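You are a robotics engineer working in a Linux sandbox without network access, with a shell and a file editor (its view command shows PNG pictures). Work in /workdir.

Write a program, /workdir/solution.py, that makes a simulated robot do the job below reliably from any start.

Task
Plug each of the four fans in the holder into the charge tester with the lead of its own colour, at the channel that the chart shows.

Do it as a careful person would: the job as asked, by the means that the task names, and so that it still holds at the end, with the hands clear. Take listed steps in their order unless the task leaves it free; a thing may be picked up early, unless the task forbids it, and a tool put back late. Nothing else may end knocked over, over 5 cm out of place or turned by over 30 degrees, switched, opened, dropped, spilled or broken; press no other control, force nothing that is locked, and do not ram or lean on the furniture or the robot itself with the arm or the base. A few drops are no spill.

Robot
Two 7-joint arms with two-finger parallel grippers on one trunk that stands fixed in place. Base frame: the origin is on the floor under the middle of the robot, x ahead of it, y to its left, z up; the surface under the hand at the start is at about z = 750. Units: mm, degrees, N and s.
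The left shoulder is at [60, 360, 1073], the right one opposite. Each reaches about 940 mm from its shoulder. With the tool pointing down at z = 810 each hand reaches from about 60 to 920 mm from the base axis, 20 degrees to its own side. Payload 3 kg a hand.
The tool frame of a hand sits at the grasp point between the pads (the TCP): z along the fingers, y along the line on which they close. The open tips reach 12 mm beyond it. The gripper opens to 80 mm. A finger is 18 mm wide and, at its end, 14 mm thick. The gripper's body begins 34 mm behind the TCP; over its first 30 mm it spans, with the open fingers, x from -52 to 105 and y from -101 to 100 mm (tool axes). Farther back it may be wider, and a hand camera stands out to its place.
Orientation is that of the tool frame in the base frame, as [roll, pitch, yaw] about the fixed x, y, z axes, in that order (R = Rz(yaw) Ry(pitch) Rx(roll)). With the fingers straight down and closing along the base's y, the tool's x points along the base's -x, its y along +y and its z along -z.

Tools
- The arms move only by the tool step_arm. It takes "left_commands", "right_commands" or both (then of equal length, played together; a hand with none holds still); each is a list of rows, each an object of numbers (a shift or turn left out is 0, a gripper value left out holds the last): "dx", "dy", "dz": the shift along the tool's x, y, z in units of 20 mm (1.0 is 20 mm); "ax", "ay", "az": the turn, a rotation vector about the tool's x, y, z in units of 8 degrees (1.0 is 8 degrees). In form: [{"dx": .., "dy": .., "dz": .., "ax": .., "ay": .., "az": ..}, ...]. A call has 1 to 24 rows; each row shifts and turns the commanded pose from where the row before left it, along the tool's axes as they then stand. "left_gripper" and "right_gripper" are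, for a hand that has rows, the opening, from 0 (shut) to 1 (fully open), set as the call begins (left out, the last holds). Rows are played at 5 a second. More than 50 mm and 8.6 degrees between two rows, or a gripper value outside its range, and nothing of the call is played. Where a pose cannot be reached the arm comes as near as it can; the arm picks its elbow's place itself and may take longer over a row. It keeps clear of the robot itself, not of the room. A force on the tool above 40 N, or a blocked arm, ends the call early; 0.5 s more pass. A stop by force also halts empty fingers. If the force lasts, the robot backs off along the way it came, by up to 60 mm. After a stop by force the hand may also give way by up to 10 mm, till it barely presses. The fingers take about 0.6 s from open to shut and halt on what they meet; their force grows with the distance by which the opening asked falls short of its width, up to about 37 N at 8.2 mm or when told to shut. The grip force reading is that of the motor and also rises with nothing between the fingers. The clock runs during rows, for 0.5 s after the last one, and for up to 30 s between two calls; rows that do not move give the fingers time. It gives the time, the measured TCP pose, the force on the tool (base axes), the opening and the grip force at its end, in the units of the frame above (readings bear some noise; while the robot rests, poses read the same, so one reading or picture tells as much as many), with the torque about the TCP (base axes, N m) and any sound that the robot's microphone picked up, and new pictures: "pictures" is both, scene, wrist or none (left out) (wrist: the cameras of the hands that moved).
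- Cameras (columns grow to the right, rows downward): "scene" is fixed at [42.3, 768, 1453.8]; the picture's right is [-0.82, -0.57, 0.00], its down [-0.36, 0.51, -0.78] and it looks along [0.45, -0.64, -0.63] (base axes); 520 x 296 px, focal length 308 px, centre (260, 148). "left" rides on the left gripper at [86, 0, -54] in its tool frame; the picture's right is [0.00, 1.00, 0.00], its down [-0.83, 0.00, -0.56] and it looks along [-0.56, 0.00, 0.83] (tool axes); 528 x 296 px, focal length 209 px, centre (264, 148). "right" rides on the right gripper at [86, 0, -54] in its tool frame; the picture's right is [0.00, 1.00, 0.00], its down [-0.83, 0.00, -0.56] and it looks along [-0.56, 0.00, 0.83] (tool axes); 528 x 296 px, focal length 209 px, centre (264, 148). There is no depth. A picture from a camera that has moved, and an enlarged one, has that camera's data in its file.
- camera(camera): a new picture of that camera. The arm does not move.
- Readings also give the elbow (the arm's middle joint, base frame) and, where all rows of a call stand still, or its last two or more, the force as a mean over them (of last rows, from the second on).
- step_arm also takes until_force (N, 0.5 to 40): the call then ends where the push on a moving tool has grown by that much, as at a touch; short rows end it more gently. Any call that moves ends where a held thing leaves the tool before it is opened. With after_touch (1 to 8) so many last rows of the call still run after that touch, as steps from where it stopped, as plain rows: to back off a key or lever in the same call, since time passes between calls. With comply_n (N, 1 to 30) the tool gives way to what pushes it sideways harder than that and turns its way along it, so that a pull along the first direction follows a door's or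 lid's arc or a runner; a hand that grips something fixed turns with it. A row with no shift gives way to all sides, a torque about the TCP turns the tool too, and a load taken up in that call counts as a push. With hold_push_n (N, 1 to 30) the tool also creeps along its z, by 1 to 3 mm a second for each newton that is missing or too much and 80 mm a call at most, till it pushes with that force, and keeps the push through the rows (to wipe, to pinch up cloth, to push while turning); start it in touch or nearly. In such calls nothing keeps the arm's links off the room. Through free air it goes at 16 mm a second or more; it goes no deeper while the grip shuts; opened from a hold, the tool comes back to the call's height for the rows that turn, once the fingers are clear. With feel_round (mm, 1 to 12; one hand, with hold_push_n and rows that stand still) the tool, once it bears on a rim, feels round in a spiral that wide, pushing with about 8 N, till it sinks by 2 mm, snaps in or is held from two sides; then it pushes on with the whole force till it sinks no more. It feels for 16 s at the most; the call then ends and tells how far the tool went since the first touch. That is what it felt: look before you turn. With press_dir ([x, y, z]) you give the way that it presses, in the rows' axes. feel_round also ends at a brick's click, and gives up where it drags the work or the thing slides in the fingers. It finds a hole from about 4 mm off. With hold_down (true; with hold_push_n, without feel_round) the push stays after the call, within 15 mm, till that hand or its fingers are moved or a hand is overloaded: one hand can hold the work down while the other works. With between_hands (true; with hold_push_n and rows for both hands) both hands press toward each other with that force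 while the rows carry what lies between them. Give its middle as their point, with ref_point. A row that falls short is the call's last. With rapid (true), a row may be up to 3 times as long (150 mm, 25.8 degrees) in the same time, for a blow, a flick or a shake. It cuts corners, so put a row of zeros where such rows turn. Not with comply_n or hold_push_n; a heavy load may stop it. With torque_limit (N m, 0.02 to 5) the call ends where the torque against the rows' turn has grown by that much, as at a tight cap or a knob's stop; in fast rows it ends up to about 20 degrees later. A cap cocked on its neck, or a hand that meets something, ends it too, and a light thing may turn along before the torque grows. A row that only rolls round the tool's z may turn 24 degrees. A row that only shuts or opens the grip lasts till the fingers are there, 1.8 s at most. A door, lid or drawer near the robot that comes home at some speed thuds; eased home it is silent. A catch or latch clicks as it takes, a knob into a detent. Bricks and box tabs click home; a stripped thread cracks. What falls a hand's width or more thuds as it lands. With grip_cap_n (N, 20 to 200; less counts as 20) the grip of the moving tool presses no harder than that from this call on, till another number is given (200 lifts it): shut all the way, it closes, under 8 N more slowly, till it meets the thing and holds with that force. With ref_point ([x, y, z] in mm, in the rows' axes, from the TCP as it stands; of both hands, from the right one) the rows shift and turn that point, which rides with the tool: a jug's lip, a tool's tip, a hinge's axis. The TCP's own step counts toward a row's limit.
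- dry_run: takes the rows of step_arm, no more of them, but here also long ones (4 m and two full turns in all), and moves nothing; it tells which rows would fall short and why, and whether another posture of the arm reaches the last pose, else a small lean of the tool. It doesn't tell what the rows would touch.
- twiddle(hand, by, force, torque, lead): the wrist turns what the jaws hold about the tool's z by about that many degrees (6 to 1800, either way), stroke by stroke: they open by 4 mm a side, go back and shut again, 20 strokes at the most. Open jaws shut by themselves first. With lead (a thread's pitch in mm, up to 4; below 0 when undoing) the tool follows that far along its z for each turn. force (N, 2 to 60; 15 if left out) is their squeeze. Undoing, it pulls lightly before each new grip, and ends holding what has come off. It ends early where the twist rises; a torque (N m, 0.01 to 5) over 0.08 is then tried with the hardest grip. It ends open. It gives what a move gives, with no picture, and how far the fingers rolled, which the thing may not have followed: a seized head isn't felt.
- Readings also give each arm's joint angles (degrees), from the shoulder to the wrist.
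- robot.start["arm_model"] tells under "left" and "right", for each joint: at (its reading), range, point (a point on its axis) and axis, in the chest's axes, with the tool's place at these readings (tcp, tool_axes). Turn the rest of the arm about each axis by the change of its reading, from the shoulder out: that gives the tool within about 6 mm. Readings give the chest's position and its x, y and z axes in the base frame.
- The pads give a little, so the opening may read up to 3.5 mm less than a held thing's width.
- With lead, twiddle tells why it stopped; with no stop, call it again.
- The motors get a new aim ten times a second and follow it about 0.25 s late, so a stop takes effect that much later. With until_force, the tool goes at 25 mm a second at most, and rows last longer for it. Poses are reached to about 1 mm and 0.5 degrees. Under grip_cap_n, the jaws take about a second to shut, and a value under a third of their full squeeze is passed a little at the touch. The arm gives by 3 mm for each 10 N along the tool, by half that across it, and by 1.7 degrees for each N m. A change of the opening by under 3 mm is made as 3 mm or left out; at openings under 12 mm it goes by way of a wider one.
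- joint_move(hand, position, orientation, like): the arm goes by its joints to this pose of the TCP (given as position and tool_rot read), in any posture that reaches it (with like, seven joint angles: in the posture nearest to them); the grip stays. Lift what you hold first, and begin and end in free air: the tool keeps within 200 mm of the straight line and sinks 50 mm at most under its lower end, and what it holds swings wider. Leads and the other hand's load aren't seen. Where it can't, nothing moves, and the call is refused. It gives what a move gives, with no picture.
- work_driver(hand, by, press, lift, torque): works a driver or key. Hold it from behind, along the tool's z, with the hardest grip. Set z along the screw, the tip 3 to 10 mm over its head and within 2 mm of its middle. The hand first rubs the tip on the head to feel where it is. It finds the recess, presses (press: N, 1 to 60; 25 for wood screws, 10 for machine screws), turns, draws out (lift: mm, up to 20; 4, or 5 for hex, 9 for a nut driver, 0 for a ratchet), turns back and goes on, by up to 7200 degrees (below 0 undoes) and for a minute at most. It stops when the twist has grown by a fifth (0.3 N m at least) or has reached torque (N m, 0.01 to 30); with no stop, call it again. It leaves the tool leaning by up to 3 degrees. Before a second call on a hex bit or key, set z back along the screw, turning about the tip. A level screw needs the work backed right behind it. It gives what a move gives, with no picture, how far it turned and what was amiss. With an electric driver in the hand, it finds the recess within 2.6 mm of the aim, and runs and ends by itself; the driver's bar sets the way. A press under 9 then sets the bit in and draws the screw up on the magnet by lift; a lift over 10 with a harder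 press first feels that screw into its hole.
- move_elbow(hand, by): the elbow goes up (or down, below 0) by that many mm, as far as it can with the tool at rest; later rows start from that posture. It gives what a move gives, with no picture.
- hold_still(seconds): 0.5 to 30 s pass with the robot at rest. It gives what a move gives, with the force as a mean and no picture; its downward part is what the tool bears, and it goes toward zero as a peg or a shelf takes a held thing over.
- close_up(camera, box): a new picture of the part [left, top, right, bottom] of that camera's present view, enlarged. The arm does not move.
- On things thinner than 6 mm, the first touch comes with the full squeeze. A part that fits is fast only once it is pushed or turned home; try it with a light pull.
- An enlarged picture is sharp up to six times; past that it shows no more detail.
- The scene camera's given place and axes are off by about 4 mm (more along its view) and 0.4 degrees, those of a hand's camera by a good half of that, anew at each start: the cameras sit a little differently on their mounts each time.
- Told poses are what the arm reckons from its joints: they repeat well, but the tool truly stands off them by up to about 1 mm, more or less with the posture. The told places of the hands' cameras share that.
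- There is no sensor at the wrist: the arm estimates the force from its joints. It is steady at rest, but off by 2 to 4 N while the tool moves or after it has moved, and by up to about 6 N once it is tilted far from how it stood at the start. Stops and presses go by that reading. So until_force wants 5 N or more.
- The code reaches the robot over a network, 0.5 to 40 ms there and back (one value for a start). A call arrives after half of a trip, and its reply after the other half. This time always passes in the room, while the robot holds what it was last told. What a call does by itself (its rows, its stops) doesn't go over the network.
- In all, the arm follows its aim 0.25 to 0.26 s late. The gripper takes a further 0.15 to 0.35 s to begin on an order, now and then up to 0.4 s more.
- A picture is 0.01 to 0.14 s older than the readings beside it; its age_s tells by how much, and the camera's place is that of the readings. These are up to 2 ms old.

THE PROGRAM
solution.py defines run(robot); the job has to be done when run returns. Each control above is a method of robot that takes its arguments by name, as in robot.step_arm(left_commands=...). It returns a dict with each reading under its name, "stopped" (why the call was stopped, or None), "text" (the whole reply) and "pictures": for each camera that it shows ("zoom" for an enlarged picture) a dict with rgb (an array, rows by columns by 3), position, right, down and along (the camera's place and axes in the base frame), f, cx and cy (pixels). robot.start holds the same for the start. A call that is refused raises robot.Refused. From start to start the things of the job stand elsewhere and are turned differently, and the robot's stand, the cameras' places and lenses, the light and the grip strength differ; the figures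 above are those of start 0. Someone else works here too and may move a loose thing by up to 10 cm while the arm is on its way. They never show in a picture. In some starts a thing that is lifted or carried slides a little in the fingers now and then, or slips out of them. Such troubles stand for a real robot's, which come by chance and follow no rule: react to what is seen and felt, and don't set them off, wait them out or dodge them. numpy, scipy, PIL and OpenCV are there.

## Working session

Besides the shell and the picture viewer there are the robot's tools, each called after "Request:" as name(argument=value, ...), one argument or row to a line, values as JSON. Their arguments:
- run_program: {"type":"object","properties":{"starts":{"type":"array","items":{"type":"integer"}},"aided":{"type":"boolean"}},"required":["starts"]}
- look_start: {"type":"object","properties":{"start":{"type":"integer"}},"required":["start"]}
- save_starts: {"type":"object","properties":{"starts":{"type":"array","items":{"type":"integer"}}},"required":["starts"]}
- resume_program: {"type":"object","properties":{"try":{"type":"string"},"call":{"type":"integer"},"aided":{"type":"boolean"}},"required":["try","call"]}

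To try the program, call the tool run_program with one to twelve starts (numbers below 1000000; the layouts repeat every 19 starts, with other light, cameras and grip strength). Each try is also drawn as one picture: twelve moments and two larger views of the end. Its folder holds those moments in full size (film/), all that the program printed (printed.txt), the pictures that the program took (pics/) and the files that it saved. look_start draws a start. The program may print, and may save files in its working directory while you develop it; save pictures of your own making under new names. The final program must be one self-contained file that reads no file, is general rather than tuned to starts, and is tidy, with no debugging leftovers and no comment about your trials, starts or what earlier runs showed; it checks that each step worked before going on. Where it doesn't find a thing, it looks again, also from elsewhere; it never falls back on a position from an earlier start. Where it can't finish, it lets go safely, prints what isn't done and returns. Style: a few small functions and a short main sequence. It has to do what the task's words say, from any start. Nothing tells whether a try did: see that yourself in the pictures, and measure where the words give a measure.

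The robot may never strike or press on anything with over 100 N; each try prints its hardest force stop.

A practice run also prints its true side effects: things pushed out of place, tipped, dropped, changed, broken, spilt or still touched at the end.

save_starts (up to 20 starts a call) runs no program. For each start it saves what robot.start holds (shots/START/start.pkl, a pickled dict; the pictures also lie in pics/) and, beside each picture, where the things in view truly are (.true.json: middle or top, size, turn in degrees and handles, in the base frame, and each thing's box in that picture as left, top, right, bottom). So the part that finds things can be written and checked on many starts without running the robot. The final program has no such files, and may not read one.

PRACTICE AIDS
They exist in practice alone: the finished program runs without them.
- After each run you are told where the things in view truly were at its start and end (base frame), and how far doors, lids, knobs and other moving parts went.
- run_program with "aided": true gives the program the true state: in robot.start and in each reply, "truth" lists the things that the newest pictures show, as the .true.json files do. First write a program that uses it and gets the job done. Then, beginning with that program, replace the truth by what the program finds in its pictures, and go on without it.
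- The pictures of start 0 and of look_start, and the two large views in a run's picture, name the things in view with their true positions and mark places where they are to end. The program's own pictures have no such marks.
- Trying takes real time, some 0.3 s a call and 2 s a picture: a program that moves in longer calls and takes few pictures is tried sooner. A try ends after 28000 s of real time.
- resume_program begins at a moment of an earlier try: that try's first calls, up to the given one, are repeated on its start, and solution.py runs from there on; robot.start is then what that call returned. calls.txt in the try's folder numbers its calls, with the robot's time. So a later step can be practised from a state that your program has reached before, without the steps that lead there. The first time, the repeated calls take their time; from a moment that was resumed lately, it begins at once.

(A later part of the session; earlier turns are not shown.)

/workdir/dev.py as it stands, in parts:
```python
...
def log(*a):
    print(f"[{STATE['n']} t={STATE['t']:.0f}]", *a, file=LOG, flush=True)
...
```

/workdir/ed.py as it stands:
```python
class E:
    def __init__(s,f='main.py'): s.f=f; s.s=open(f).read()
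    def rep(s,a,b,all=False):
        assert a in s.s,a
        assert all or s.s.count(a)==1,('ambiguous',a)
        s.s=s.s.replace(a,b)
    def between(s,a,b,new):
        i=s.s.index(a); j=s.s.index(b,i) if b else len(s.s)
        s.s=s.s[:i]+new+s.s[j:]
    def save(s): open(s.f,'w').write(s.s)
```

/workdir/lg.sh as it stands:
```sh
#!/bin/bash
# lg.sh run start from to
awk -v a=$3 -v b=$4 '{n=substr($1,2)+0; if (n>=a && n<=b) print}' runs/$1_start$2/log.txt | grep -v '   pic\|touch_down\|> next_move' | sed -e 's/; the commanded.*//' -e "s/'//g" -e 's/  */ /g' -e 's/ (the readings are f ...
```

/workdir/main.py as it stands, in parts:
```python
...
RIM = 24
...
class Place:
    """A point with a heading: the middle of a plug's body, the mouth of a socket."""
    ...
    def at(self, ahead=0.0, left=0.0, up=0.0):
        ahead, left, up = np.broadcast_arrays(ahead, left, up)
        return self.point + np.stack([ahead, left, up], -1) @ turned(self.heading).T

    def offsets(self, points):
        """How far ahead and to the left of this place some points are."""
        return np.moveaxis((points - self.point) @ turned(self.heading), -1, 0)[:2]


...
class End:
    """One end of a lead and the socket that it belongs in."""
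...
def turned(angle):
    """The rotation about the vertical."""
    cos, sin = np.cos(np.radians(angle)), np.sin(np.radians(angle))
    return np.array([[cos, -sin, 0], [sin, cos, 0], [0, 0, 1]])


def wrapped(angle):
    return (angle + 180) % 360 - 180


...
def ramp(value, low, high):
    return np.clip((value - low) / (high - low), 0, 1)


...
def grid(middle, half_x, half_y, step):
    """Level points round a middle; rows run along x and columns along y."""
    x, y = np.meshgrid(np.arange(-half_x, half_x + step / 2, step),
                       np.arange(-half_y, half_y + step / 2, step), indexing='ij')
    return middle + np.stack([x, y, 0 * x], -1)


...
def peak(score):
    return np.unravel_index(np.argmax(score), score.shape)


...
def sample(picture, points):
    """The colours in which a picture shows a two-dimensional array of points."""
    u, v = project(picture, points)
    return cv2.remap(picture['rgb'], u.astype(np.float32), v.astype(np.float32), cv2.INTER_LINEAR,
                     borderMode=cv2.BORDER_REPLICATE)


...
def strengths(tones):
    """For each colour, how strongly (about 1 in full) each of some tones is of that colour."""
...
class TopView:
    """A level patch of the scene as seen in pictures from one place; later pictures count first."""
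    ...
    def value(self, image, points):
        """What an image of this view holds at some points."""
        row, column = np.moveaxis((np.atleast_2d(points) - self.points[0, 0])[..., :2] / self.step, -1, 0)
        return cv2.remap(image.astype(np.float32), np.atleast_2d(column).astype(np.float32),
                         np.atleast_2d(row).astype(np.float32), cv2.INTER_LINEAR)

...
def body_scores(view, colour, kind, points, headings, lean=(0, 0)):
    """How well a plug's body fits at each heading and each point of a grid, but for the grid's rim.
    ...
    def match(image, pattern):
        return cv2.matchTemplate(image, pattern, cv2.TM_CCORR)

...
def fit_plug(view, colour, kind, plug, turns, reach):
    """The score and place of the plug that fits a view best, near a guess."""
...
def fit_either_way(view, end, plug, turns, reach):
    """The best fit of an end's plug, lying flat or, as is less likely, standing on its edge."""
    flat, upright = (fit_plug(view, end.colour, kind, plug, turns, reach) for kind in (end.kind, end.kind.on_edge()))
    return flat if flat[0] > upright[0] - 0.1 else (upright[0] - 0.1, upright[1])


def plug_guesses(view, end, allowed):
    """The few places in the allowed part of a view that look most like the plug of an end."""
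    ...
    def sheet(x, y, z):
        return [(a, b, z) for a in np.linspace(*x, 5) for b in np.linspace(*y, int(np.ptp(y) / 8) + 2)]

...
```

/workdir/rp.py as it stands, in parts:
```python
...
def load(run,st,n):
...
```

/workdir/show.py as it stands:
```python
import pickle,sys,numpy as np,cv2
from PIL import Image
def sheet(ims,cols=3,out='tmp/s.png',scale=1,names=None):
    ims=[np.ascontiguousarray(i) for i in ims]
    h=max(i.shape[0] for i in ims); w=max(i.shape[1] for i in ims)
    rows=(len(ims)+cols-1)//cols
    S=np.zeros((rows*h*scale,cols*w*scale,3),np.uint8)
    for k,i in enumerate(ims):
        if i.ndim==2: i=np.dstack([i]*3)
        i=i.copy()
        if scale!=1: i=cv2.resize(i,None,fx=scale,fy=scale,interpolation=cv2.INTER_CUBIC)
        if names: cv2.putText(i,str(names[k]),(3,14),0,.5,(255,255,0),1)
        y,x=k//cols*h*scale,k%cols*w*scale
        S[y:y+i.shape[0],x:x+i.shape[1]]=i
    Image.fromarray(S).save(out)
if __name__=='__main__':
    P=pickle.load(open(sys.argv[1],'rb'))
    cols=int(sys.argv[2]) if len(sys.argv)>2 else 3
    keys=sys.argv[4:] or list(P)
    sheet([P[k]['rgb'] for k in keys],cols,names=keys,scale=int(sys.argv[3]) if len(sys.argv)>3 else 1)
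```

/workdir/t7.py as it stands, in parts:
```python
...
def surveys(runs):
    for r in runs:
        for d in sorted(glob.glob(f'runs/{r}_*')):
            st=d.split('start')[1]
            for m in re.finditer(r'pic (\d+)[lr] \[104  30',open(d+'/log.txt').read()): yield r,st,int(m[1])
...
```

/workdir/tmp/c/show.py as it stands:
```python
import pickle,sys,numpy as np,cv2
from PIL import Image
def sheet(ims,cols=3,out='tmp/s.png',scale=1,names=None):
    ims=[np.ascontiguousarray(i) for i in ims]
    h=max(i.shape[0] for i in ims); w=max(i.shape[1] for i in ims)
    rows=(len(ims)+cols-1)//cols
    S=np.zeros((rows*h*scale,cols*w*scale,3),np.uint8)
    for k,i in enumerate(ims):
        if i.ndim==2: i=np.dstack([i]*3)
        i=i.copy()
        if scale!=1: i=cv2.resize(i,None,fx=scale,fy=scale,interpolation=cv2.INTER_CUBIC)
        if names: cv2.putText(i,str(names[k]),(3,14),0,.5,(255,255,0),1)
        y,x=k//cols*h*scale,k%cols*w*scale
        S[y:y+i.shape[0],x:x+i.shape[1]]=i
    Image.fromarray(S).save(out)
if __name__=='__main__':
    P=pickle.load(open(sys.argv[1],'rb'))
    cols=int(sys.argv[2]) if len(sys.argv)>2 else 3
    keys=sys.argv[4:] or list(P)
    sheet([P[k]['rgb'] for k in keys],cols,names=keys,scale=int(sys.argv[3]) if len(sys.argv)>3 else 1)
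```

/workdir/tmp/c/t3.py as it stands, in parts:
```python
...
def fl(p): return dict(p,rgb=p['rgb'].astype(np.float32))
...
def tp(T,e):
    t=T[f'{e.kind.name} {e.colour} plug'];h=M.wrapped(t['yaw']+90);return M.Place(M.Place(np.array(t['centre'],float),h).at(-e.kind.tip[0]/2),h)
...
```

```bash
cd /workdir && W=260 ./lg.sh 025 7 176 212; echo; W=260 ./lg.sh 025 10 348 382
```

```text
[177 t=239] find small pink at [274.9 315.7 754. ] h 98 err [-0.1 0.4] 2.0 z [750.0, 757.0] tilt 90
[177 t=239] find small white at [374.9 386.7 754. ] h 90 err [-0.1 0.1] -1.0 z [750.0, 758.0] tilt 90
[178 t=239] dry left hand would fall short: row 3, 4, 5, 6, 7, 8, 9, 10 (row 3: joint 4 at its end (1 is at the shoulder); short by 54.0 mm and 23.0 degrees; another posture of the arm reaches the last pose)
[179 t=239] dry left hand would fall short: row 3, 4, 5, 9 (row 3: the arm would meet the robots body; short by 60.0 mm and 27.0 degrees; another posture of the arm reaches the last pose)
[183 t=239] < next_move (small pink, Grasp(pinch=False, turn=0, tilt=25), False)
[183 t=239] > pick (left, small pink, P([274.9 315.7 754. ] 98), Grasp(pinch=False, turn=0, tilt=25)) 
[184 t=244] . s l 16 [314.9 312.2 870.2] [ 180. 12. -106.] w 20.0 F [0.9 0.4 1.5] q [-36 -99 96 174 89 90 44] {left_gripper: 0.24375} 
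[184 t=244] < pick None
[185 t=247] . j l 0 [ 429. 327.1 1001.8] [-180. -28. -180.] w 20.0 F [-0.1 -1. 0.6] q [-68 -23 68 136 19 84 -14] {hand: left, position: [428.9203809292532, 326.75291709643477, 1001.5], orientation: [-180.0, -28.0, -179.8943347672174], like: [-72, -30, 80, 130,
[186 t=248] . s l 3 [ 428.6 326.3 1001.7] [ 180. -28. -180.] w 0.0 F [-0.1 -0.3 1.2] q [-68 -24 68 136 19 84 -13] {left_gripper: 0.0} 
[187 t=249] . s l 3 [ 428.9 326.8 1001.2] [180. -28. 180.] w 0.0 F [0.7 0.6 2.4] q [-68 -24 69 136 19 83 -14] 
[189 t=249] find small pink at [274.9 315.7 754. ] h 94 err [-0.1 0.4] -2.0 z [750.0, 757.0] tilt 90
[189 t=249] find small white at [374.9 386.7 754. ] h 90 err [-0.1 0.1] -1.0 z [750.0, 758.0] tilt 90
[190 t=249] dry left hand would fall short: row 3, 4, 5, 6, 7, 8, 9, 10 (row 3: joint 4 at its end (1 is at the shoulder); short by 52.0 mm and 21.0 degrees; another posture of the arm reaches the last pose)
[191 t=249] dry left hand would fall short: row 3, 4, 5, 6, 7, 8, 9, 10 (row 3: the arm would meet the robots body; short by 60.0 mm and 27.0 degrees; another posture of the arm reaches the last pose)
[192 t=249] dry left hand would fall short: row 3, 4, 5, 6, 7, 8, 9, 10, 12 (row 3: joint 4 at its end (1 is at the shoulder); short by 45.0 mm and 17.0 degrees; another posture of the arm reaches the last pose)
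[196 t=249] < next_move (small pink, Grasp(pinch=False, turn=0, tilt=25), False)
[196 t=249] > pick (left, small pink, P([274.9 315.7 754. ] 94), Grasp(pinch=False, turn=0, tilt=25)) 
[197 t=253] . s l 16 [321.1 315. 877.9] [ 180. 9. -114.] w 20.0 F [-0.3 -0.8 1.9] q [-40 -87 90 174 84 80 33] {left_gripper: 0.24375} 
[197 t=253] < pick None
[198 t=256] . j l 0 [ 428.9 327.4 1002.1] [-180. -28. -180.] w 20.0 F [-0.2 0.9 0.8] q [-68 -24 69 135 19 84 -14] {hand: left, position: [428.9203809292532, 326.75291709643477, 1001.5], orientation: [-180.0, -28.0, -179.8943347672174], like: [-72, -30, 80, 130
[199 t=257] . s l 3 [ 428.8 326. 1000.9] [ 180. -28. -180.] w 0.0 F [0.8 0.2 0.5] q [-68 -24 69 136 19 84 -13] {left_gripper: 0.0} 
[200 t=258] . s l 3 [ 428.8 327.2 1002. ] [-180. -28. 180.] w 0.0 F [-0.6 0. -0.1] q [-68 -24 68 136 19 84 -14] 
[202 t=258] find small pink at [274.9 315.7 754. ] h 98 err [-0.1 0.4] 2.0 z [750.0, 757.0] tilt 90
[202 t=258] find small white at [374.9 386.7 754. ] h 90 err [-0.1 0.1] -1.0 z [750.0, 758.0] tilt 90
[203 t=258] dry left hand would fall short: row 3, 4, 5, 6, 7, 8, 9, 10 (row 3: joint 4 at its end (1 is at the shoulder); short by 53.0 mm and 23.0 degrees; another posture of the arm reaches the last pose)
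[204 t=258] dry left hand would fall short: row 3, 4, 5 (row 3: the arm would meet the robots body; short by 59.0 mm and 26.0 degrees; another posture of the arm reaches the last pose)
[205 t=258] dry left hand would fall short: row 3, 4, 5, 6, 7, 8, 9, 10 (row 3: joint 4 at its end (1 is at the shoulder); short by 45.0 mm and 16.0 degrees; another posture of the arm reaches the last pose)
[206 t=258] dry left hand would fall short: row 3, 4, 12 (row 3: joint 4 at its end (1 is at the shoulder); short by 10.0 mm and 3.0 degrees; another posture of the arm reaches the last pose)
[207 t=258] dry left hand would fall short: row 12 (row 12: joint 2, 7 at its end (1 is at the shoulder); short by 27.0 mm and 12.0 degrees; another posture of the arm reaches the last pose)
[211 t=258] < next_move (small pink, Grasp(pinch=True, turn=-90, tilt=-25), True)
[211 t=258] > pick (left, small pink, P([274.9 315.7 754. ] 98), Grasp(pinch=True, turn=-90, tilt=-25)) 
[212 t=262] . s l 8 [278.4 319.4 824.9] [ 180. -25. -172.] w 42.4 F [ 0.3 -1.7 -0.3] q [-60 -21 78 169 40 49 -15] {left_gripper: 0.53125} 

[348 t=559] . s r 7 [ 496.2 -123.2 805.1] [180. 5. 180.] w 24.2 F [-1.1 -1.4 -0.9] q [-79 -52 115 134 75 43 -19] {right_gripper: 0.3} 
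[349 t=561] . s r 6 [ 483.8 -123.2 849.7] [-180. 5. 180.] w 24.2 F [-0.4 -1.5 -0.6] q [-71 -48 106 137 69 46 -15] 
[349 t=561] < insert True
[350 t=562] . j r 0 [ 429.4 -200.1 1002.1] [180. -28. 180.] w 24.2 F [-1.8 -2.3 -0.2] q [-64 -25 79 130 28 86 -2] {hand: right, position: [429.07032177521285, -200.14333616179073, 1001.5], orientation: [180.0, -28.0, 179.9761562448528], like: [-72, -30, 80, 13
[351 t=564] . s r 3 [ 428.9 -199.9 1001.4] [180. -28. 180.] w 0.0 F [-1.4 -1.4 -0.4] q [-65 -24 79 130 28 86 -2] {right_gripper: 0.0} 
[353 t=564] find wide black at [ 482.1 -198.1 754. ] h -75 err [0.5 0.1] 0.0 z [750.0, 759.0] tilt 90
[353 t=564] find wide pink at [ 332.1 -234.1 754. ] h -90 err [-0.3 -1.2] 3.0 z [750.0, 759.0] tilt 90
[356 t=564] < next_move (wide black, Grasp(pinch=True, turn=270, tilt=-45), True)
[356 t=564] > pick (right, wide black, P([ 482.1 -198.1 754. ] -75), Grasp(pinch=True, turn=270, tilt=-45)) 
[357 t=570] . s r 20 [ 463.9 -204.7 859.4] [179. -42. -23.] w 48.7 F [ 1.6 -0.5 0. ] q [-69 -47 97 158 -52 -12 -62] {right_gripper: 0.6125} 
[358 t=571] . s r 7 [ 468.9 -205.7 845.1] [180. -43. -7.] w 48.7 F [ 0.5 -0.5 0.2] q [ -81 -44 115 164 -6 -33 -115] {right_gripper: 0.6125} 
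[358 t=571] < pick None
[359 t=574] . j r 0 [ 429. -200.1 1001.5] [-180. -28. -180.] w 48.7 F [-1.6 -1.7 1.2] q [-65 -24 79 130 27 86 -2] {hand: right, position: [429.07032177521285, -200.14333616179073, 1001.5], orientation: [180.0, -28.0, 179.9761562448528], like: [-72, -30, 80, 13
[360 t=576] . s r 3 [ 429.3 -200. 1001.6] [-180. -28. -180.] w 0.0 F [-1.4 -1.7 0.4] q [-65 -24 79 130 27 86 -2] {right_gripper: 0.0} 
[362 t=576] find wide black at [ 482.1 -198.1 754. ] h -75 err [0.5 0.1] 0.0 z [750.0, 759.0] tilt 90
[362 t=576] find wide pink at [ 332.1 -234.1 754. ] h -90 err [-0.3 -1.2] 3.0 z [750.0, 759.0] tilt 90
[365 t=576] < next_move (wide black, Grasp(pinch=True, turn=262, tilt=-35), True)
[365 t=576] > pick (right, wide black, P([ 482.1 -198.1 754. ] -75), Grasp(pinch=True, turn=262, tilt=-35)) 
[366 t=582] . s r 20 [ 468.4 -203.2 854.1] [180. -34. -24.] w 48.7 F [-0.1 0.2 -0.4] q [-76 -34 101 157 -46 -6 -76] {right_gripper: 0.6125} 
[367 t=585] . s r 6 [ 476.6 -203.9 824.6] [180. -35. 7.] w 48.7 F [ 0.6 -1.5 1.3] q [-130 -17 152 140 -163 9 1] {right_gripper: 0.6125} 
[368 t=585] fit 0.63 at [ 481.1 -188.1 754.5] h -83 err [-9.4 1.7] -8.0 z [750.0, 759.0] tilt 90
[369 t=587] . s r 4 [ 474.4 -192.2 800.6] [180. -35. -1.] w 48.7 F [ 0.9 -1.7 -0.1] q [-124 -23 148 139 -150 10 -1] 
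[370 t=589] . s r 8 [ 473.7 -192.1 774.2] [180. -35. -1.] w 48.7 F [1.1 0. 0.7] q [-127 -27 152 137 -153 13 4] {until_force: 10} 
[371 t=590] . s r 3 [ 474.2 -193.2 775.2] [-180. -35. -1.] w 48.7 F [0.6 0.1 0.6] q [-128 -26 152 137 -154 12 4] 
[372 t=593] . s r 18 [ 474.6 -192.8 768.5] [-180. -35. -1.] w 48.7 F [ 0.9 -2. 1.7] q [-128 -28 153 137 -154 13 5] {until_force: 5} SR 13: F changed by as much as was asked
[373 t=594] . s r 3 [ 474.4 -192.7 768.8] [-180. -35. -1.] w 48.7 F [ 1. -1.7 0.5] q [-128 -27 153 137 -154 13 5] 
[374 t=597] . s r 7 [ 474. -192.5 769.6] [-180. -35. -1.] w 0.0 F [-0.3 -0.8 3.3] q [-128 -27 153 137 -154 13 5] {right_gripper: 0.0} 
[375 t=600] . s r 7 [ 474.3 -192.8 769.2] [-180. -35. -1.] w 48.7 F [ 0.4 -0.2 0.8] q [-128 -27 153 137 -154 13 5] {right_gripper: 0.6125} 
[375 t=600] < pick None
[376 t=601] . s r 4 [ 474.7 -192.4 849.8] [180. -35. -1.] w 48.7 F [ 0.2 -0.6 -0.2] q [-109 -16 131 141 -141 4 -13] 
[377 t=606] . j r 0 [ 429.2 -199.8 1001.8] [-180. -28. -180.] w 48.7 F [-1.2 -2.8 0.2] q [-65 -25 79 130 27 86 -2] {hand: right, position: [429.07032177521285, -200.14333616179073, 1001.5], orientation: [180.0, -28.0, 179.9761562448528], like: [-72, -30, 80, 1
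[378 t=607] . s r 3 [ 429.2 -200.1 1001.1] [180. -28. 180.] w 0.0 F [-1.5 -1.6 -0.1] q [-65 -24 79 130 28 86 -2] {right_gripper: 0.0} 
[380 t=607] find wide black at [ 494.1 -197.1 754. ] h -64 err [0.6 0.7] 2.0 z [750.0, 759.0] tilt 90
[380 t=607] find wide pink at [ 332.1 -234.1 754. ] h -94 err [-0.3 -1.2] -1.0 z [750.0, 759.0] tilt 90
[382 t=607] < next_move (wide pink, Grasp(pinch=False, turn=0, tilt=6), False)
[382 t=607] > pick (right, wide pink, P([ 332.1 -234.1 754. ] -94), Grasp(pinch=False, turn=0, tilt=6)) 
```

```bash
cd /workdir && python3 - <<'E'
import pickle
d=pickle.load(open('shots/0/start.pkl','rb'))
import pprint
for s in ('left','right'):
    m=d['arm_model'][s]
    pprint.pprint(m,width=200)
E
```

```text
{'at': [-8.62, -18.01, 0.08, 128.96, 0.02, 69.05, -8.56],
 'axis': [[0.0, 0.0, -1.0], [-0.1499, 0.9887, 0.0], [0.3057, 0.0463, -0.951], [-0.1487, 0.9889, 0.0004], [-0.9235, -0.139, 0.3576], [-0.1488, 0.9889, 0.0], [0.0, 0.0, 1.0]],
 'point': [[60.0, 360.0, 0.0], [60.0, 360.0, 0.0], [-36.6, 345.4, 300.5], [41.0, 357.0, 326.0], [424.8, 414.7, 265.8], [424.8, 414.7, 265.8], [511.8, 427.8, 158.8]],
 'range': [[-164.0, 164.0], [-99.0, 99.0], [-164.0, 164.0], [6.0, 174.0], [-164.0, 164.0], [-33.0, 179.0], [-209.0, 119.0]],
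 'slides': [False, False, False, False, False, False, False],
 'tcp': [511.8, 427.8, 58.8],
 'tool_axes': [[-1.0, 0.0, 0.0], [0.0, 1.0, 0.0], [0.0, 0.0, -1.0]]}
{'at': [19.5, 0.11, 4.03, 122.02, 0.04, 58.02, 23.52],
 'axis': [[0.0, 0.0, 1.0], [-0.3339, 0.9426, 0.0], [0.0019, 0.0007, 1.0], [-0.3993, 0.9168, 0.0001], [0.7763, 0.3382, -0.5319], [-0.3989, 0.917, 0.0008], [-0.0028, -0.0004, -1.0]],
 'point': [[60.0, -360.0, 0.0], [60.0, -360.0, 0.0], [60.6, -359.8, 316.0], [136.2, -326.9, 315.8], [474.6, -179.5, 181.4], [474.6, -179.5, 181.4], [555.0, -144.4, 74.2]],
 'range': [[-164.0, 164.0], [-99.0, 99.0], [-164.0, 164.0], [6.0, 174.0], [-164.0, 164.0], [-33.0, 179.0], [-209.0, 119.0]],
 'slides': [False, False, False, False, False, False, False],
 'tcp': [554.7, -144.4, -25.8],
 'tool_axes': [[-1.0, 0.0002, 0.0028], [0.0002, 1.0, -0.0004], [-0.0028, -0.0004, -1.0]]}
```

```bash
cd /workdir && ls runs | tr '\n' ' '; cat > t10.py <<'E'
# close-look test over logged picks
from t3 import *
import re
def cases(runs):
    for r in runs:
      for d in sorted(glob.glob(f'runs/{r}_*')):
        try: P=pickle.load(open(d+'/P.pkl','rb'))
        except Exception: continue
        cur=None
        for l in open(d+'/log.txt'):
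            k=re.search(r'> pick \(\w+, (small|wide) (\w+), P\(\[\s*(\S+)\s+(\S+).*\] (\S+)\), Grasp\(pinch=(\w+), turn=(\S+), tilt=(\S+?)\)',l)
            if k: cur=k;continue
            if '< pick' in l: cur=None
            m=re.search(r'pic (\w+)',l)
            if m and cur:
                p=P[m[1]];kind=M.SMALL if cur[1]=='small' else M.WIDE
                e=M.End(cur[2],kind,None,None)
                if f'{cur[1]} {cur[2]} plug' in p['truth']:
                    yield d[5:]+':'+m[1],fl(p),e,M.Place(np.array([float(cur[3]),float(cur[4]),754]),float(cur[5])),cur[6]=='True',tp(p['truth'],e)
                cur=None
def er(p,q): return np.r_[((p.point-q.point)@M.turned(q.heading))[:2],M.wrapped(p.heading-q.heading)]
if __name__=='__main__':
  R=[]
  for n,p,e,g,pinch,q in cases(sys.argv[1:]):
    v=M.TopView([p],np.r_[g.point[:2],750+e.kind.height/2],50,50,.5)
    s,f=M.fit_either_way(v,e,g,np.arange(-12,13,2),14)
    s2,f2=M.fit_either_way(v,e,g,np.arange(-6,7,2),3)
    R.append((n,e.kind.name,e.colour,pinch,er(g,q),s,er(f,q),s2,er(f2,q)))
  pickle.dump(R,open('tmp/R.pkl','wb'))
  for r in R:
    if np.abs(r[4][:2]).max()>2.5 or np.abs(r[6][:2]).max()>2.5 or r[5]<.7: print(*r[:5],'%.2f'%r[5],r[6],'%.2f'%r[7],r[8])
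  print(len(R))
  for i in (4,6,8): print(np.median([np.abs(r[i]) for r in R],0),np.percentile([np.abs(r[i]) for r in R],90,0))
E
python3 t10.py 019 020 021 022 023 024 025
```

```text
002_start2 003_start0 004_start0 005_start0 006_start0 007_start0 008_start0 009_start0 010_start1 010_start10 010_start12 010_start13 010_start2 010_start3 010_start4 010_start7 011_start0 012_start4 013_start4 014_start2 015_start1 016_start0 016_start11 016_start14 016_start15 016_start18 016_start5 016_start8 016_start9 017_start1 018_start0 019_start1 019_start10 019_start14 019_start4 020_start0 021_start0 022_start1 022_start10 022_start14 022_start4 023_start1 024_start1 025_start0 025_start10 025_start4 025_start7 019_start1:43l small black False [-2.7  0.1 -2. ] 0.96 [-2.6 -0.9  0. ] 0.96 [-2.6 -0.9  0. ]
019_start1:116r wide white False [ 1.  -2.7 -2. ] 0.97 [-1.  -0.6  0. ] 0.97 [-1.  -0.6  0. ]
019_start10:64l small black False [-2.9 -0.6  0. ] 0.95 [-2.2 -0.4 -2. ] 0.95 [-2.2 -0.4 -2. ]
019_start4:226r wide purple False [-0.6  0.2  2. ] 0.97 [-2.6  0.7  2. ] 0.97 [-2.6  0.7  2. ]
022_start1:51l small black False [-2.6 -0.   2. ] 0.94 [-5.  -1.3  0. ] 0.94 [-5.  -1.3  0. ]
022_start10:232l small white False [  0.    0.8 -15. ] 0.67 [  3.    0.3 -15. ] 0.67 [  3.    0.3 -15. ]
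022_start10:248l small white False [  0.    0.8 -12. ] 0.66 [  3.2   0.8 -16. ] 0.66 [  3.2   0.8 -16. ]
022_start10:264l small white True [  0.    0.8 -16. ] 0.96 [-0.9 -3.1 -4. ] 0.86 [ -0.   -2.3 -10. ]
022_start10:304l small white True [-138.4   -2.7  167. ] 0.12 [-140.4   13.1  157. ] 0.06 [-135.7   -1.1  163. ]
022_start10:312l small white True [  7.2  -2.9 129. ] 0.82 [  2.2  -4.7 117. ] 0.79 [  3.3  -4.6 123. ]
022_start10:326l small white True [  7.   -1.2 148. ] 0.85 [  6.5  -2.2 148. ] 0.85 [  6.5  -2.2 148. ]
022_start10:348l small white False [  3.5  -4.3 107. ] 0.55 [ 1.6  3.3 97. ] 0.44 [  2.5  -0.5 101. ]
022_start10:357l small white True [-107.4  -27.5  -40. ] 0.00 [-110.5   -8.   -52. ] 0.00 [-108.   -23.4  -46. ]
022_start10:375l small white True [   3.5 -176.1   58. ] 0.00 [   0.4 -156.5   46. ] 0.00 [   2.8 -171.9   52. ]
022_start10:428r wide black True [-300.8   74.2  147. ] 0.53 [-288.1   68.3  147. ] 0.78 [-297.9   73.2  151. ]
022_start10:494r wide white False [-0.5 -0.1  0. ] 0.97 [ 3.  -0.1  0. ] 0.97 [ 2.5 -0.1  0. ]
022_start14:112l small pink False [-316.5   -4.5  170. ] 0.27 [-330.5   -3.5  166. ] 0.22 [-319.5   -4.6  170. ]
022_start14:337r wide black False [-1.5  1.2  4. ] 0.81 [-6.5  0.6 -4. ] 0.80 [-4.4  0.6 -2. ]
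022_start14:387r wide white False [-0.1 -0.2  0. ] 0.95 [3.4 0.2 0. ] 0.95 [2.9 0.2 0. ]
022_start14:417r wide black False [-0.1  0.6 -2. ] 0.76 [-7.5  2.3  6. ] 0.74 [-3.1  1.2 -6. ]
022_start4:65l small black True [143.   69.3   6. ] 0.69 [146.   55.4   4. ] 0.04 [140.1  67.7   2. ]
022_start4:99l small black True [139.   69.2   2. ] 0.00 [139.2  78.7  12. ] 0.02 [136.1  67.1  -2. ]
022_start4:187l small black True [-2.6 -0.8 -2. ] 0.97 [-0.2  0.8  0. ] 0.97 [-0.2  0.8  0. ]
022_start4:353l small white False [ 0.3 -0.1 -2. ] 0.98 [ 3.3 -0.1  0. ] 0.98 [ 3.3 -0.1  0. ]
022_start4:379r wide white True [0.3 2.1 3. ] 0.04 [-14.8  -3.6  15. ] 0.11 [-3.2 -0.4 -3. ]
022_start4:414r wide purple True [   9.4   -3.4 -179. ] 0.74 [  9.   -5.9 173. ] 0.74 [  9.   -5.9 175. ]
022_start4:438r wide purple False [   9.1   -1.2 -177. ] 0.96 [  9.5  -0.6 179. ] 0.96 [  9.5  -0.6 179. ]
025_start0:157l small pink False [-2.7 -0.7  2. ] 0.99 [-0.8  0.4  0. ] 0.99 [-0.8  0.4  0. ]
025_start0:187l small white False [ 0.2  0.3 -1. ] 0.79 [ 2.8  0.1 -1. ] 0.79 [ 2.8  0.1 -1. ]
025_start0:265r wide purple False [-0.9 -1.5  1. ] 0.87 [-2.8 -0.6 -1. ] 0.87 [-2.8 -0.6 -1. ]
025_start0:357r wide white False [ 1.9 -2.6  1. ] 0.96 [-1.6 -0.1  1. ] 0.96 [-0.2 -0.4 -1. ]
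025_start0:388r wide black False [-1.1 -0.4 -2. ] 0.79 [-7.1  1.3  2. ] 0.79 [-4.1  1.2 -6. ]
025_start10:75l small black False [-2.6 -1.   1. ] 0.95 [-1.6 -0.5  3. ] 0.95 [-1.6 -0.5  3. ]
025_start10:207l small white False [-0.5 -1.  -3. ] 0.98 [ 2.6 -0.1 -1. ] 0.98 [ 2.6 -0.1 -1. ]
025_start10:328r wide white False [-0.4 -1.1  2. ] 0.97 [ 2.6 -0.5  0. ] 0.97 [ 2.6 -0.5  0. ]
025_start10:368r wide black True [0.5 0.1 0. ] 0.63 [-9.4  1.8 -8. ] 0.60 [-2.1  1.9 -2. ]
025_start4:243l small white False [ 1.4  0.7 -1. ] 0.98 [ 3.3 -0.  -1. ] 0.98 [ 3.3 -0.  -1. ]
025_start4:276r wide purple True [ 2.1 -3.8 68. ] 0.89 [ 1.6 -3.5 70. ] 0.89 [ 1.6 -3.5 70. ]
025_start4:291r wide purple True [ 2.1 -3.8 68. ] 0.98 [-0.5 -2.3 70. ] 0.98 [-0.5 -2.3 70. ]
025_start4:319r wide purple False [  4.5   5.9 -91. ] 0.90 [  4.    0.4 -91. ] 0.89 [  4.2   2.6 -91. ]
025_start4:352r wide purple False [  4.4   4.7 -93. ] 0.90 [  3.8  -2.3 -91. ] 0.89 [  3.8   1.4 -93. ]
025_start4:477r wide black False [0.1 1.4 1. ] 0.89 [-3.   0.1  1. ] 0.89 [-3.   0.1  1. ]
025_start7:238l small white False [ 1.   0.1 -1. ] 0.98 [3.5 0.1 1. ] 0.98 [3.5 0.1 1. ]
025_start7:346r wide purple False [-0.7  0.8  0. ] 0.56 [-8.5 -0.8  2. ] 0.55 [-3.  -0.5  0. ]
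025_start7:367r wide purple False [-0.7  0.8  0. ] 0.67 [-1.4 -0.8  0. ] 0.67 [-1.4 -0.8  0. ]
025_start7:484r wide black False [0.6 1.  1. ] 0.76 [-8.9  1.6  9. ] 0.72 [-2.4  0.9  5. ]
166
[0.8 0.7 2. ] [ 2.7  2.5 10. ]
[0.9 0.5 1. ] [ 4.5  2.1 13.5]
[0.9 0.5 1. ] [3.3 1.4 8. ]
```

```bash
cd /workdir && cat > t11.py <<'E'
from t10 import *
want=sys.argv[1:];ims=[]
for n,p,e,g,pinch,q in cases(sorted({w[:3] for w in want})):
    if n not in want: continue
    v=M.TopView([p],np.r_[g.point[:2],750+e.kind.height/2],50,50,.5)
    s,f=M.fit_either_way(v,e,g,np.arange(-12,13,2),14)
    rgb=M.sample(p,v.points).clip(0,255).astype(np.uint8).copy();st=(np.dstack([v.strengths[e.colour]]*3)*200).clip(0,255).astype(np.uint8).copy()
    for pl,c in ((q,(0,255,0)),(f,(255,0,0))):
        k=e.kind;pts=pl.at(np.array([-1,1,1,-1])*k.length/2,np.array([-1,-1,1,1])*k.width/2)
        uv=((pts-v.points[0,0])[:,1::-1]/v.step).round().astype(np.int32);cv2.polylines(st,[uv],True,c,1)
    ims+=[rgb[::-1,::-1],st[::-1,::-1]]
sheet(ims,6)
E
python3 t11.py 025_start7:484r 025_start7:346r 025_start7:367r 025_start10:368r 025_start0:388r 022_start14:417r 022_start14:337r 022_start1:51l 025_start4:477r
```

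```text
(no output)
```

View /workdir/tmp/s.png

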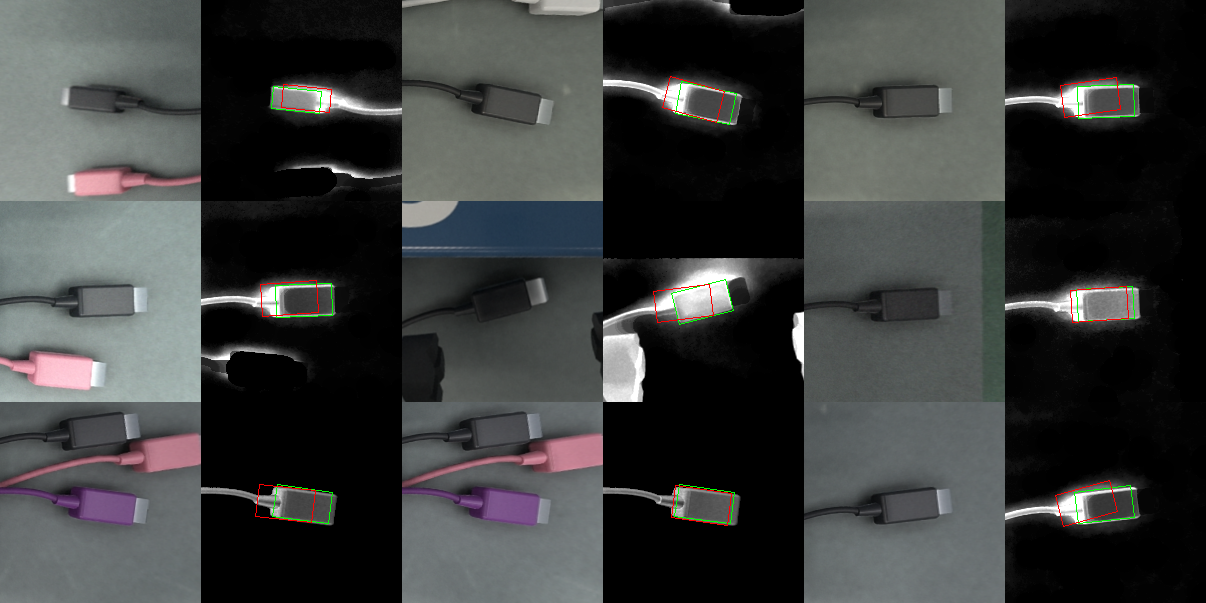

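```bash
cd /workdir && cp main.py main_v4.py && python3 - <<'E'
from ed import E
e=E()
e.rep('''        self.covered = np.linalg.norm(tones, axis=-1) > 0.13
''','''        self.covered = np.linalg.norm(tones, axis=-1) > 0.13
        self.slopes = np.gradient(cv2.GaussianBlur(tones * (3, 1, 1), (0, 0), 0.7), step, axis=(0, 1))
''')
e.rep('''def cable_score(''','''@lru_cache(maxsize=None)
def outline_patterns(kind, heading, lean, step):
    """Weights along the edges of a plug's top and tip: those that run across it, and those that run along it."""
    def lines(across, along, places, back, front):
        return ramp(np.min([abs(across - place) for place in places], 0), 1, 0.2) * (along > back) * (along < front)

    points, half, (tip, tip_width) = grid(np.zeros(3), RIM, RIM, step), kind.length / 2, kind.tip
    ahead, left = Place(np.r_[lean, 0], heading).offsets(points)
    ends = lines(ahead, left, (half, half + tip), -tip_width / 2, tip_width / 2)
    sides = (lines(abs(left), ahead, [kind.width / 2], -half, half)
             + lines(abs(left), ahead, [tip_width / 2], half, half + tip))
    return [(pattern / pattern.sum()).astype(np.float32) for pattern in (ends, sides)]


def outline_scores(view, kind, points, headings, lean):
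    """How well a plug's outline lies on sharp edges, which soft shadows and sheen don't have."""
    slopes, scores = np.stack([view.value(slope, points) for slope in view.slopes], -1), []
    for heading in headings:
        edges = ramp(np.linalg.norm(slopes @ turned(heading)[:2, :2], axis=-2), 0.02, EDGE).astype(np.float32)
        patterns = outline_patterns(kind, heading, lean, view.step)
        scores.append(np.mean([match(edges[..., i], patterns[i]) for i in (0, 1)], 0))
    return np.array(scores)


def cable_score(''')
e.rep('''    def match(image, pattern):
        return cv2.matchTemplate(image, pattern, cv2.TM_CCORR)

''','')
e.rep('''def blobs(mask):''','''def match(image, pattern):
    return cv2.matchTemplate(image, pattern, cv2.TM_CCORR)


def blobs(mask):''')
e.rep('''    best, row, column = peak(scores)
''','''    best, row, column = peak(scores + WEIGHT * outline_scores(view, kind, points, headings, tuple(lean.round())))
''')
e.rep('RIM = 24\n','RIM = 24\nEDGE = 0.2\nWEIGHT = 1.0\n')
e.save()
E
cat > t12.py <<'E'
from t10 import *
C=[]
for n,p,e,g,pinch,q in cases('019 022 023 024 025'.split()):
    t=p['truth'][f'{e.kind.name} {e.colour} plug']
    if np.abs(er(g,q)).max()>12 or t['foot_top_z'][1]-t['foot_top_z'][0]>e.kind.height+2: continue
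    C.append((n,e,g,q,M.TopView([p],np.r_[g.point[:2],750+e.kind.height/2],50,50,.5)))
print(len(C))
for M.EDGE,M.WEIGHT in eval(sys.argv[1]):
    R=[];t0=time.process_time()
    for n,e,g,q,v in C:
        s,f=M.fit_plug(v,e.colour,e.kind,g,np.arange(-12,13,2),14);R.append(er(f,q))
    R=np.array(R);print(M.EDGE,M.WEIGHT,R.mean(0),R.std(0),np.abs(R).max(0),'%.2f'%((time.process_time()-t0)/len(C)),[(c[0],c[1].colour,r) for c,r in zip(C,R) if abs(r[:2]).max()>2.5 or abs(r[2])>5][:5])
E
python3 t12.py "[(.2,0),(.2,1),(.2,2),(.1,1),(.1,2),(.35,2)]"
```

```text
132
0.2 0 [-0.7 -0.   0.3] [2.4 0.7 2. ] [14.8  3.6 15. ] 0.39 [('019_start1:43l', 'black', array([-2.6, -0.9,  0. ])), ('019_start4:226r', 'purple', array([-2.6,  0.7,  2. ])), ('022_start1:51l', 'black', array([-5. , -1.3,  0. ])), ('022_start10:494r', 'white', array([ 3. , -0.1,  0. ])), ('022_start14:337r', 'black', array([-6.5,  0.6, -4. ]))]
0.2 1 [-0.5 -0.   0.5] [1.2 0.7 1.8] [8. 2. 6.] 0.38 [('022_start1:51l', 'black', array([-8. , -1.1,  0. ])), ('022_start1:77l', 'pink', array([-4.5,  0.5,  1. ])), ('022_start1:147l', 'purple', array([-2.5, -0.4,  1. ])), ('022_start14:129l', 'purple', array([-0.1,  1.4,  6. ])), ('022_start4:248l', 'black', array([-1.7, -0.7,  6. ]))]
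0.2 2 [-0.6 -0.   0.4] [1.3 0.7 1.7] [8.1 1.8 6. ] 0.44 [('022_start1:51l', 'black', array([-8.1, -0.6,  0. ])), ('022_start1:77l', 'pink', array([-4.5,  1. , -1. ])), ('022_start1:147l', 'purple', array([-2.5, -0.4,  1. ])), ('022_start10:100l', 'pink', array([-4.6, -0.5,  0. ])), ('022_start14:129l', 'purple', array([-0.1,  1.4,  6. ]))]
0.1 1 [-0.5 -0.   0.4] [1.1 0.7 1.9] [5.5 2.  6. ] 0.41 [('022_start1:51l', 'black', array([-5.5, -0.8,  0. ])), ('022_start1:147l', 'purple', array([-2.5, -0.4,  1. ])), ('022_start14:129l', 'purple', array([-0.1,  1.4,  6. ])), ('025_start10:156l', 'purple', array([-2.8,  0.2,  0. ]))]
0.1 2 [-0.7 -0.   0.5] [1.2 0.7 1.9] [5.5 2.  6. ] 0.38 [('022_start1:51l', 'black', array([-5.5, -0.8,  0. ])), ('022_start1:77l', 'pink', array([-4. ,  0.5,  1. ])), ('022_start1:147l', 'purple', array([-2.5, -0.4,  1. ])), ('022_start10:100l', 'pink', array([-4.1, -0.5,  0. ])), ('022_start14:129l', 'purple', array([-0.1,  1.4,  6. ]))]
0.35 2 [-0.6  0.   0.5] [1.5 0.7 1.7] [8.1 1.8 7. ] 0.39 [('022_start1:51l', 'black', array([-8.1, -0.6,  0. ])), ('022_start1:77l', 'pink', array([-4.5,  1. ,  1. ])), ('022_start10:77l', 'black', array([-3.3, -0.3,  2. ])), ('022_start10:169l', 'purple', array([-2.6, -0.2, -1. ])), ('022_start14:129l', 'purple', array([-0.1,  1.4,  6. ]))]
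```

```bash
cd /workdir && python3 - <<'E'
from ed import E
e=E()
e.between('''    points, half, (tip, tip_width)''','''    return [(pattern /''','''    points, half, (tip, tip_width) = grid(np.zeros(3), RIM, RIM, step), kind.length / 2, kind.tip
    ahead, left = Place(1.3 * np.r_[lean, 0], heading).offsets(points)
    tip_ahead, tip_left = Place(0.5 * np.r_[lean, 0], heading).offsets(points)
    ends = line(ahead - half, left, kind.width - 2) + line(tip_ahead - half - tip, tip_left, tip_width)
    sides = (line(abs(left) - kind.width / 2, ahead, kind.length)
             + line(abs(tip_left) - tip_width / 2, tip_ahead - half - tip / 2, tip))
''')
e.between('    def lines(across','    points, half, (tip','''    def line(across, along, length):
        return ramp(abs(across), 1, 0.2) * (abs(along) < length / 2)

''')
e.save()
E
python3 t12.py "[(.1,.5),(.1,1),(.07,1),(.15,1)]"; python3 t11.py 022_start1:51l 022_start1:147l 022_start14:129l 025_start10:156l 022_start4:248l 022_start1:77l
```

```text
132
0.1 0.5 [-0.7  0.   0.2] [1.  0.7 1.1] [3.5 2.  4. ] 0.45 [('022_start1:51l', 'black', array([-3.5, -1.1,  2. ])), ('025_start0:265r', 'purple', array([-2.8, -0.6, -1. ]))]
0.1 1 [-0.7 -0.   0.2] [1.  0.7 1.1] [3.5 2.  4. ] 0.41 [('022_start1:51l', 'black', array([-3.5, -1.1,  2. ])), ('025_start0:265r', 'purple', array([-2.8, -0.6, -1. ])), ('025_start10:75l', 'black', array([-2.7, -0.3,  1. ]))]
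0.07 1 [-0.7  0.   0.2] [1.  0.7 1.1] [3.5 2.  4. ] 0.39 [('022_start1:51l', 'black', array([-3.5, -1.1,  2. ])), ('025_start0:265r', 'purple', array([-2.8, -0.6, -1. ]))]
0.15 1 [-0.7 -0.   0.1] [1.  0.7 1.1] [3.5 2.  4. ] 0.38 [('022_start1:51l', 'black', array([-3.5, -1.1,  2. ])), ('025_start10:75l', 'black', array([-2.7, -0.3,  1. ]))]
```

View /workdir/tmp/s.png

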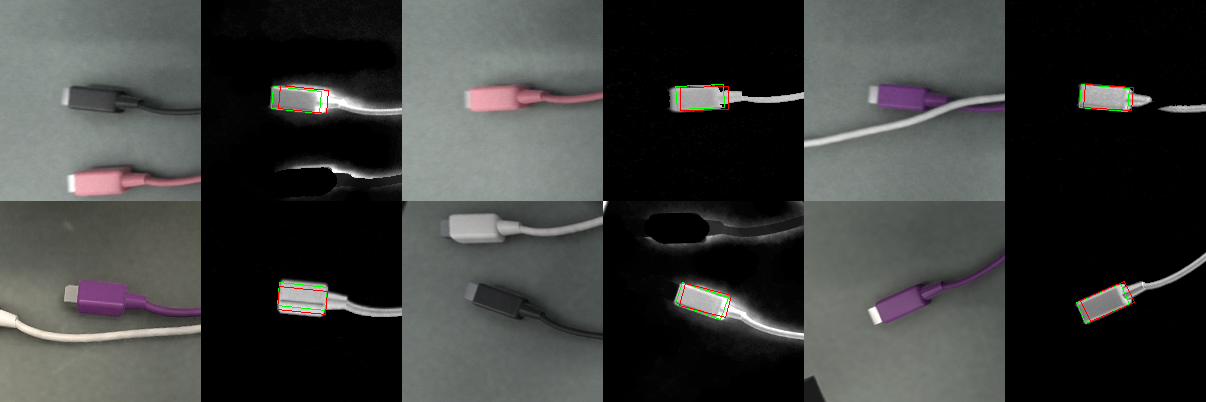

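```bash
cd /workdir && python3 - <<'E'
from ed import E
e=E()
e.rep('RIM = 24\nEDGE = 0.2\nWEIGHT = 1.0\n','RIM = 24\n')
e.rep('0.02, EDGE)','0.02, 0.1)')
e.rep('scores + WEIGHT * outline','scores + outline')
e.rep('''    levels = [ramp(strength, 0.8 * level, 1.25 * level) for level in ((0.24, 0.36, 0.55) if colour == 'black' else (0.45,))]
''','''    levels = (0.24, 0.36, 0.55) if colour in ('black', 'purple') else (0.45,)
    levels = [ramp(strength, 0.8 * level, 1.25 * level) for level in levels]
''')
e.rep('Black is tried at several levels, since sheen on a plug can be as light as the shadow beside it.','Dark colours are tried at several levels, since sheen can make a plug as light as the shadow beside it.')
e.save()
E
cat t8.py; time python3 t8.py 022 025
```

```text
# detection over all logged surveys
from t7 import *
from multiprocessing import Pool
def one(a):
    r,st,n=a;room,mine,T,pics=load(r,st,n);out=[]
    for e in mine:
        if f'{e.kind.name} {e.colour} plug' not in T: continue
        p=M.find_plug(room.view,e,room.table,room.ends);q=tp(T,e);t=T[f'{e.kind.name} {e.colour} plug']
        ok=p and np.linalg.norm((p.point-q.point)[:2])<9 and (abs(M.wrapped(p.heading-q.heading))<13 or t['foot_top_z'][1]>761)
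        out.append(None if ok else f"{r}:{st}:{n} {e.kind.name} {e.colour} {p and (p.point[:2],p.heading)} true {q.point[:2]} {q.heading} {t['foot_top_z']}")
    return out
if __name__=='__main__':
    cv2.setNumThreads(1)
    with Pool(4) as p: R=sum(p.map(one,list(surveys(sys.argv[1:])),8),[])
    print(len(R));print('\n'.join(x for x in R if x))
352
022:10:309 small white (array([406., 275.]), np.int64(240)) true [403.2 263. ] 111.0 [747.0, 774.0]
022:10:381 small white (array([387., 285.]), np.int64(229)) true [382.9 275.4] 126.0 [747.0, 771.0]
022:10:546 wide black (array([ 501., -199.]), np.int64(-192)) true [ 496.8 -208.8] -45.0 [750.0, 766.0]
022:10:550 wide black (array([ 502., -222.]), np.int64(-86)) true [ 496.8 -208.8] -45.0 [750.0, 766.0]
022:4:45 small black None true [262.9 304.8] 88.0 [750.0, 757.0]
022:4:374 wide purple (array([463., -66.]), np.int64(-82)) true [463.9 -75.4] 101.0 [750.0, 766.0]
022:4:384 wide purple (array([464., -66.]), np.int64(-82)) true [463.9 -75.4] 101.0 [750.0, 766.0]
022:4:410 wide purple (array([463., -58.]), np.int64(-86)) true [463.9 -75.4] 101.0 [750.0, 766.0]
022:4:433 wide purple (array([ 396., -131.]), np.int64(-94)) true [ 393.8 -139.5] 87.0 [750.0, 759.0]
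025:10:412 wide black (array([ 491., -198.]), np.int64(-78)) true [ 493.8 -201.1] -61.0 [750.0, 759.0]
025:10:417 wide black (array([ 500., -218.]), np.int64(-82)) true [ 493.8 -201.1] -61.0 [750.0, 759.0]
025:10:484 wide black (array([ 498., -199.]), np.int64(-206)) true [ 493.8 -201.1] -61.0 [750.0, 759.0]
025:10:489 wide black (array([ 501., -223.]), np.int64(-86)) true [ 493.8 -201.1] -61.0 [750.0, 759.0]
025:10:559 wide black (array([ 497., -199.]), np.int64(-206)) true [ 493.8 -201.1] -61.0 [750.0, 759.0]
025:10:564 wide black (array([ 500., -218.]), np.int64(-86)) true [ 493.8 -201.1] -61.0 [750.0, 759.0]
025:7:313 wide black None true [372.5 -89.5] -83.0 [750.0, 759.0]
025:7:339 wide black None true [372.5 -89.5] -83.0 [750.0, 759.0]
025:7:358 wide black None true [372.5 -89.5] -83.0 [750.0, 759.0]
025:7:397 wide black None true [372.5 -89.5] -83.0 [750.0, 759.0]
025:7:423 wide black None true [372.5 -89.5] -83.0 [750.0, 759.0]
025:7:453 wide black (array([372., -90.]), np.int64(-105)) true [372.5 -89.5] -83.0 [750.0, 759.0]
real	2m55.406s
user	5m37.062s
sys	0m7.033s
```

```bash
cd /workdir && cat > t13.py <<'E'
# features of candidates over logged surveys
from t7 import *
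from multiprocessing import Pool
def feats(view,colour,kind,plug,turns=np.arange(-12,13,4),reach=9):
    near = np.r_[plug.point[:2], view.points[0, 0, 2]]
    lean = tuple(((kind.height / 2 - 1) * (near - view.camera)[:2] / (view.camera - near)[2]).round())
    headings = plug.heading + turns
    points = M.grid(near, M.RIM + reach, M.RIM + reach, view.step)
    b=M.body_scores(view, colour, kind, points, headings, lean);o=M.outline_scores(view,kind,points,headings,lean)
    k=M.peak(b+o);p=M.Place(M.grid(near, reach, reach, view.step)[k[1:]], headings[k[0]])
    return p,[b.max(),b[k],o[k],M.cable_score(view,colour,kind,p)]
def one(a):
    r,st,n=a;room,mine,T,pics=load(r,st,n);out=[]
    for e in mine:
        if f'{e.kind.name} {e.colour} plug' not in T: continue
        q=tp(T,e);t=T[f'{e.kind.name} {e.colour} plug']
        if t['foot_top_z'][1]>761: continue
        gs=M.plug_guesses(room.view,e,room.table);gs+=[M.Place(g.point,g.heading+180) for g in gs[:1]]+[q]
        for g in gs:
            p,f=feats(room.view,e.colour,e.kind,g)
            ok=np.linalg.norm((p.point-q.point)[:2])<9 and abs(M.wrapped(p.heading-q.heading))<25
            out.append((f'{r}:{st}:{n} {e.kind.name} {e.colour}',g is q,ok,f,p.point[:2],p.heading))
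    return out
if __name__=='__main__':
    cv2.setNumThreads(1)
    with Pool(2) as p: R=sum(p.map(one,list(surveys(sys.argv[1:])),8),[])
    pickle.dump(R,open('tmp/F.pkl','wb'))
E
python3 t13.py 019 022 025; python3 - <<'E'
import pickle,numpy as np
np.set_printoptions(precision=2,suppress=True,linewidth=200)
R=pickle.load(open('/workdir/tmp/F.pkl','rb'))
T=np.array([r[3] for r in R if r[2] and not r[1]]);F=np.array([r[3] for r in R if not r[2] and not r[1]]);Q=np.array([r[3] for r in R if r[1]])
print(len(T),len(F),len(Q))
for n,A in (('true',T),('truth',Q),('false',F)): print(n,np.percentile(A,[1,5,25,50,75,95,99],axis=0).T)
for w in ([.7,0,0,.3],[.5,0,.25,.25],[.4,0,.4,.2],[.3,0,.5,.2],[0,.4,.4,.2],[0,.35,.4,.25]):
    print(w,np.percentile(Q@w,[0,1,3,5,10,50]),np.percentile(F@w,[50,75,90,95,97,99,100]))
E
```

```text
664 1444 650
true [[0.65 0.79 0.93 0.96 0.98 0.99 1.  ]
 [0.57 0.73 0.92 0.95 0.97 0.99 1.  ]
 [0.71 0.74 0.88 0.96 0.99 1.   1.  ]
 [0.   0.   1.   1.   1.   1.   1.  ]]
truth [[0.   0.63 0.92 0.96 0.98 0.99 0.99]
 [0.   0.55 0.9  0.95 0.97 0.99 0.99]
 [0.   0.69 0.86 0.96 0.99 1.   1.  ]
 [0.   0.   1.   1.   1.   1.   1.  ]]
false [[ 0.28  0.31  0.43  0.66  0.96  0.98  1.  ]
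 [ 0.22  0.27  0.38  0.62  0.93  0.97  0.99]
 [ 0.28  0.4   0.58  0.7   0.76  0.83  0.88]
 [-1.   -1.   -1.    0.    0.63  1.    1.  ]]
[0.7, 0, 0, 0.3] [0.   0.   0.39 0.46 0.74 0.97] [0.4  0.52 0.63 0.69 0.7  0.78 0.94]
[0.5, 0, 0.25, 0.25] [0.   0.   0.39 0.54 0.75 0.96] [0.45 0.54 0.63 0.67 0.69 0.75 0.95]
[0.4, 0, 0.4, 0.2] [0.   0.   0.4  0.59 0.76 0.96] [0.51 0.56 0.64 0.66 0.69 0.73 0.96]
[0.3, 0, 0.5, 0.2] [0.   0.   0.38 0.6  0.77 0.96] [0.5  0.57 0.65 0.68 0.7  0.73 0.96]
[0, 0.4, 0.4, 0.2] [0.   0.   0.38 0.57 0.75 0.95] [0.5  0.55 0.62 0.64 0.66 0.71 0.96]
[0, 0.35, 0.4, 0.25] [0.   0.   0.35 0.53 0.75 0.95] [0.43 0.55 0.63 0.66 0.69 0.72 0.95]
```

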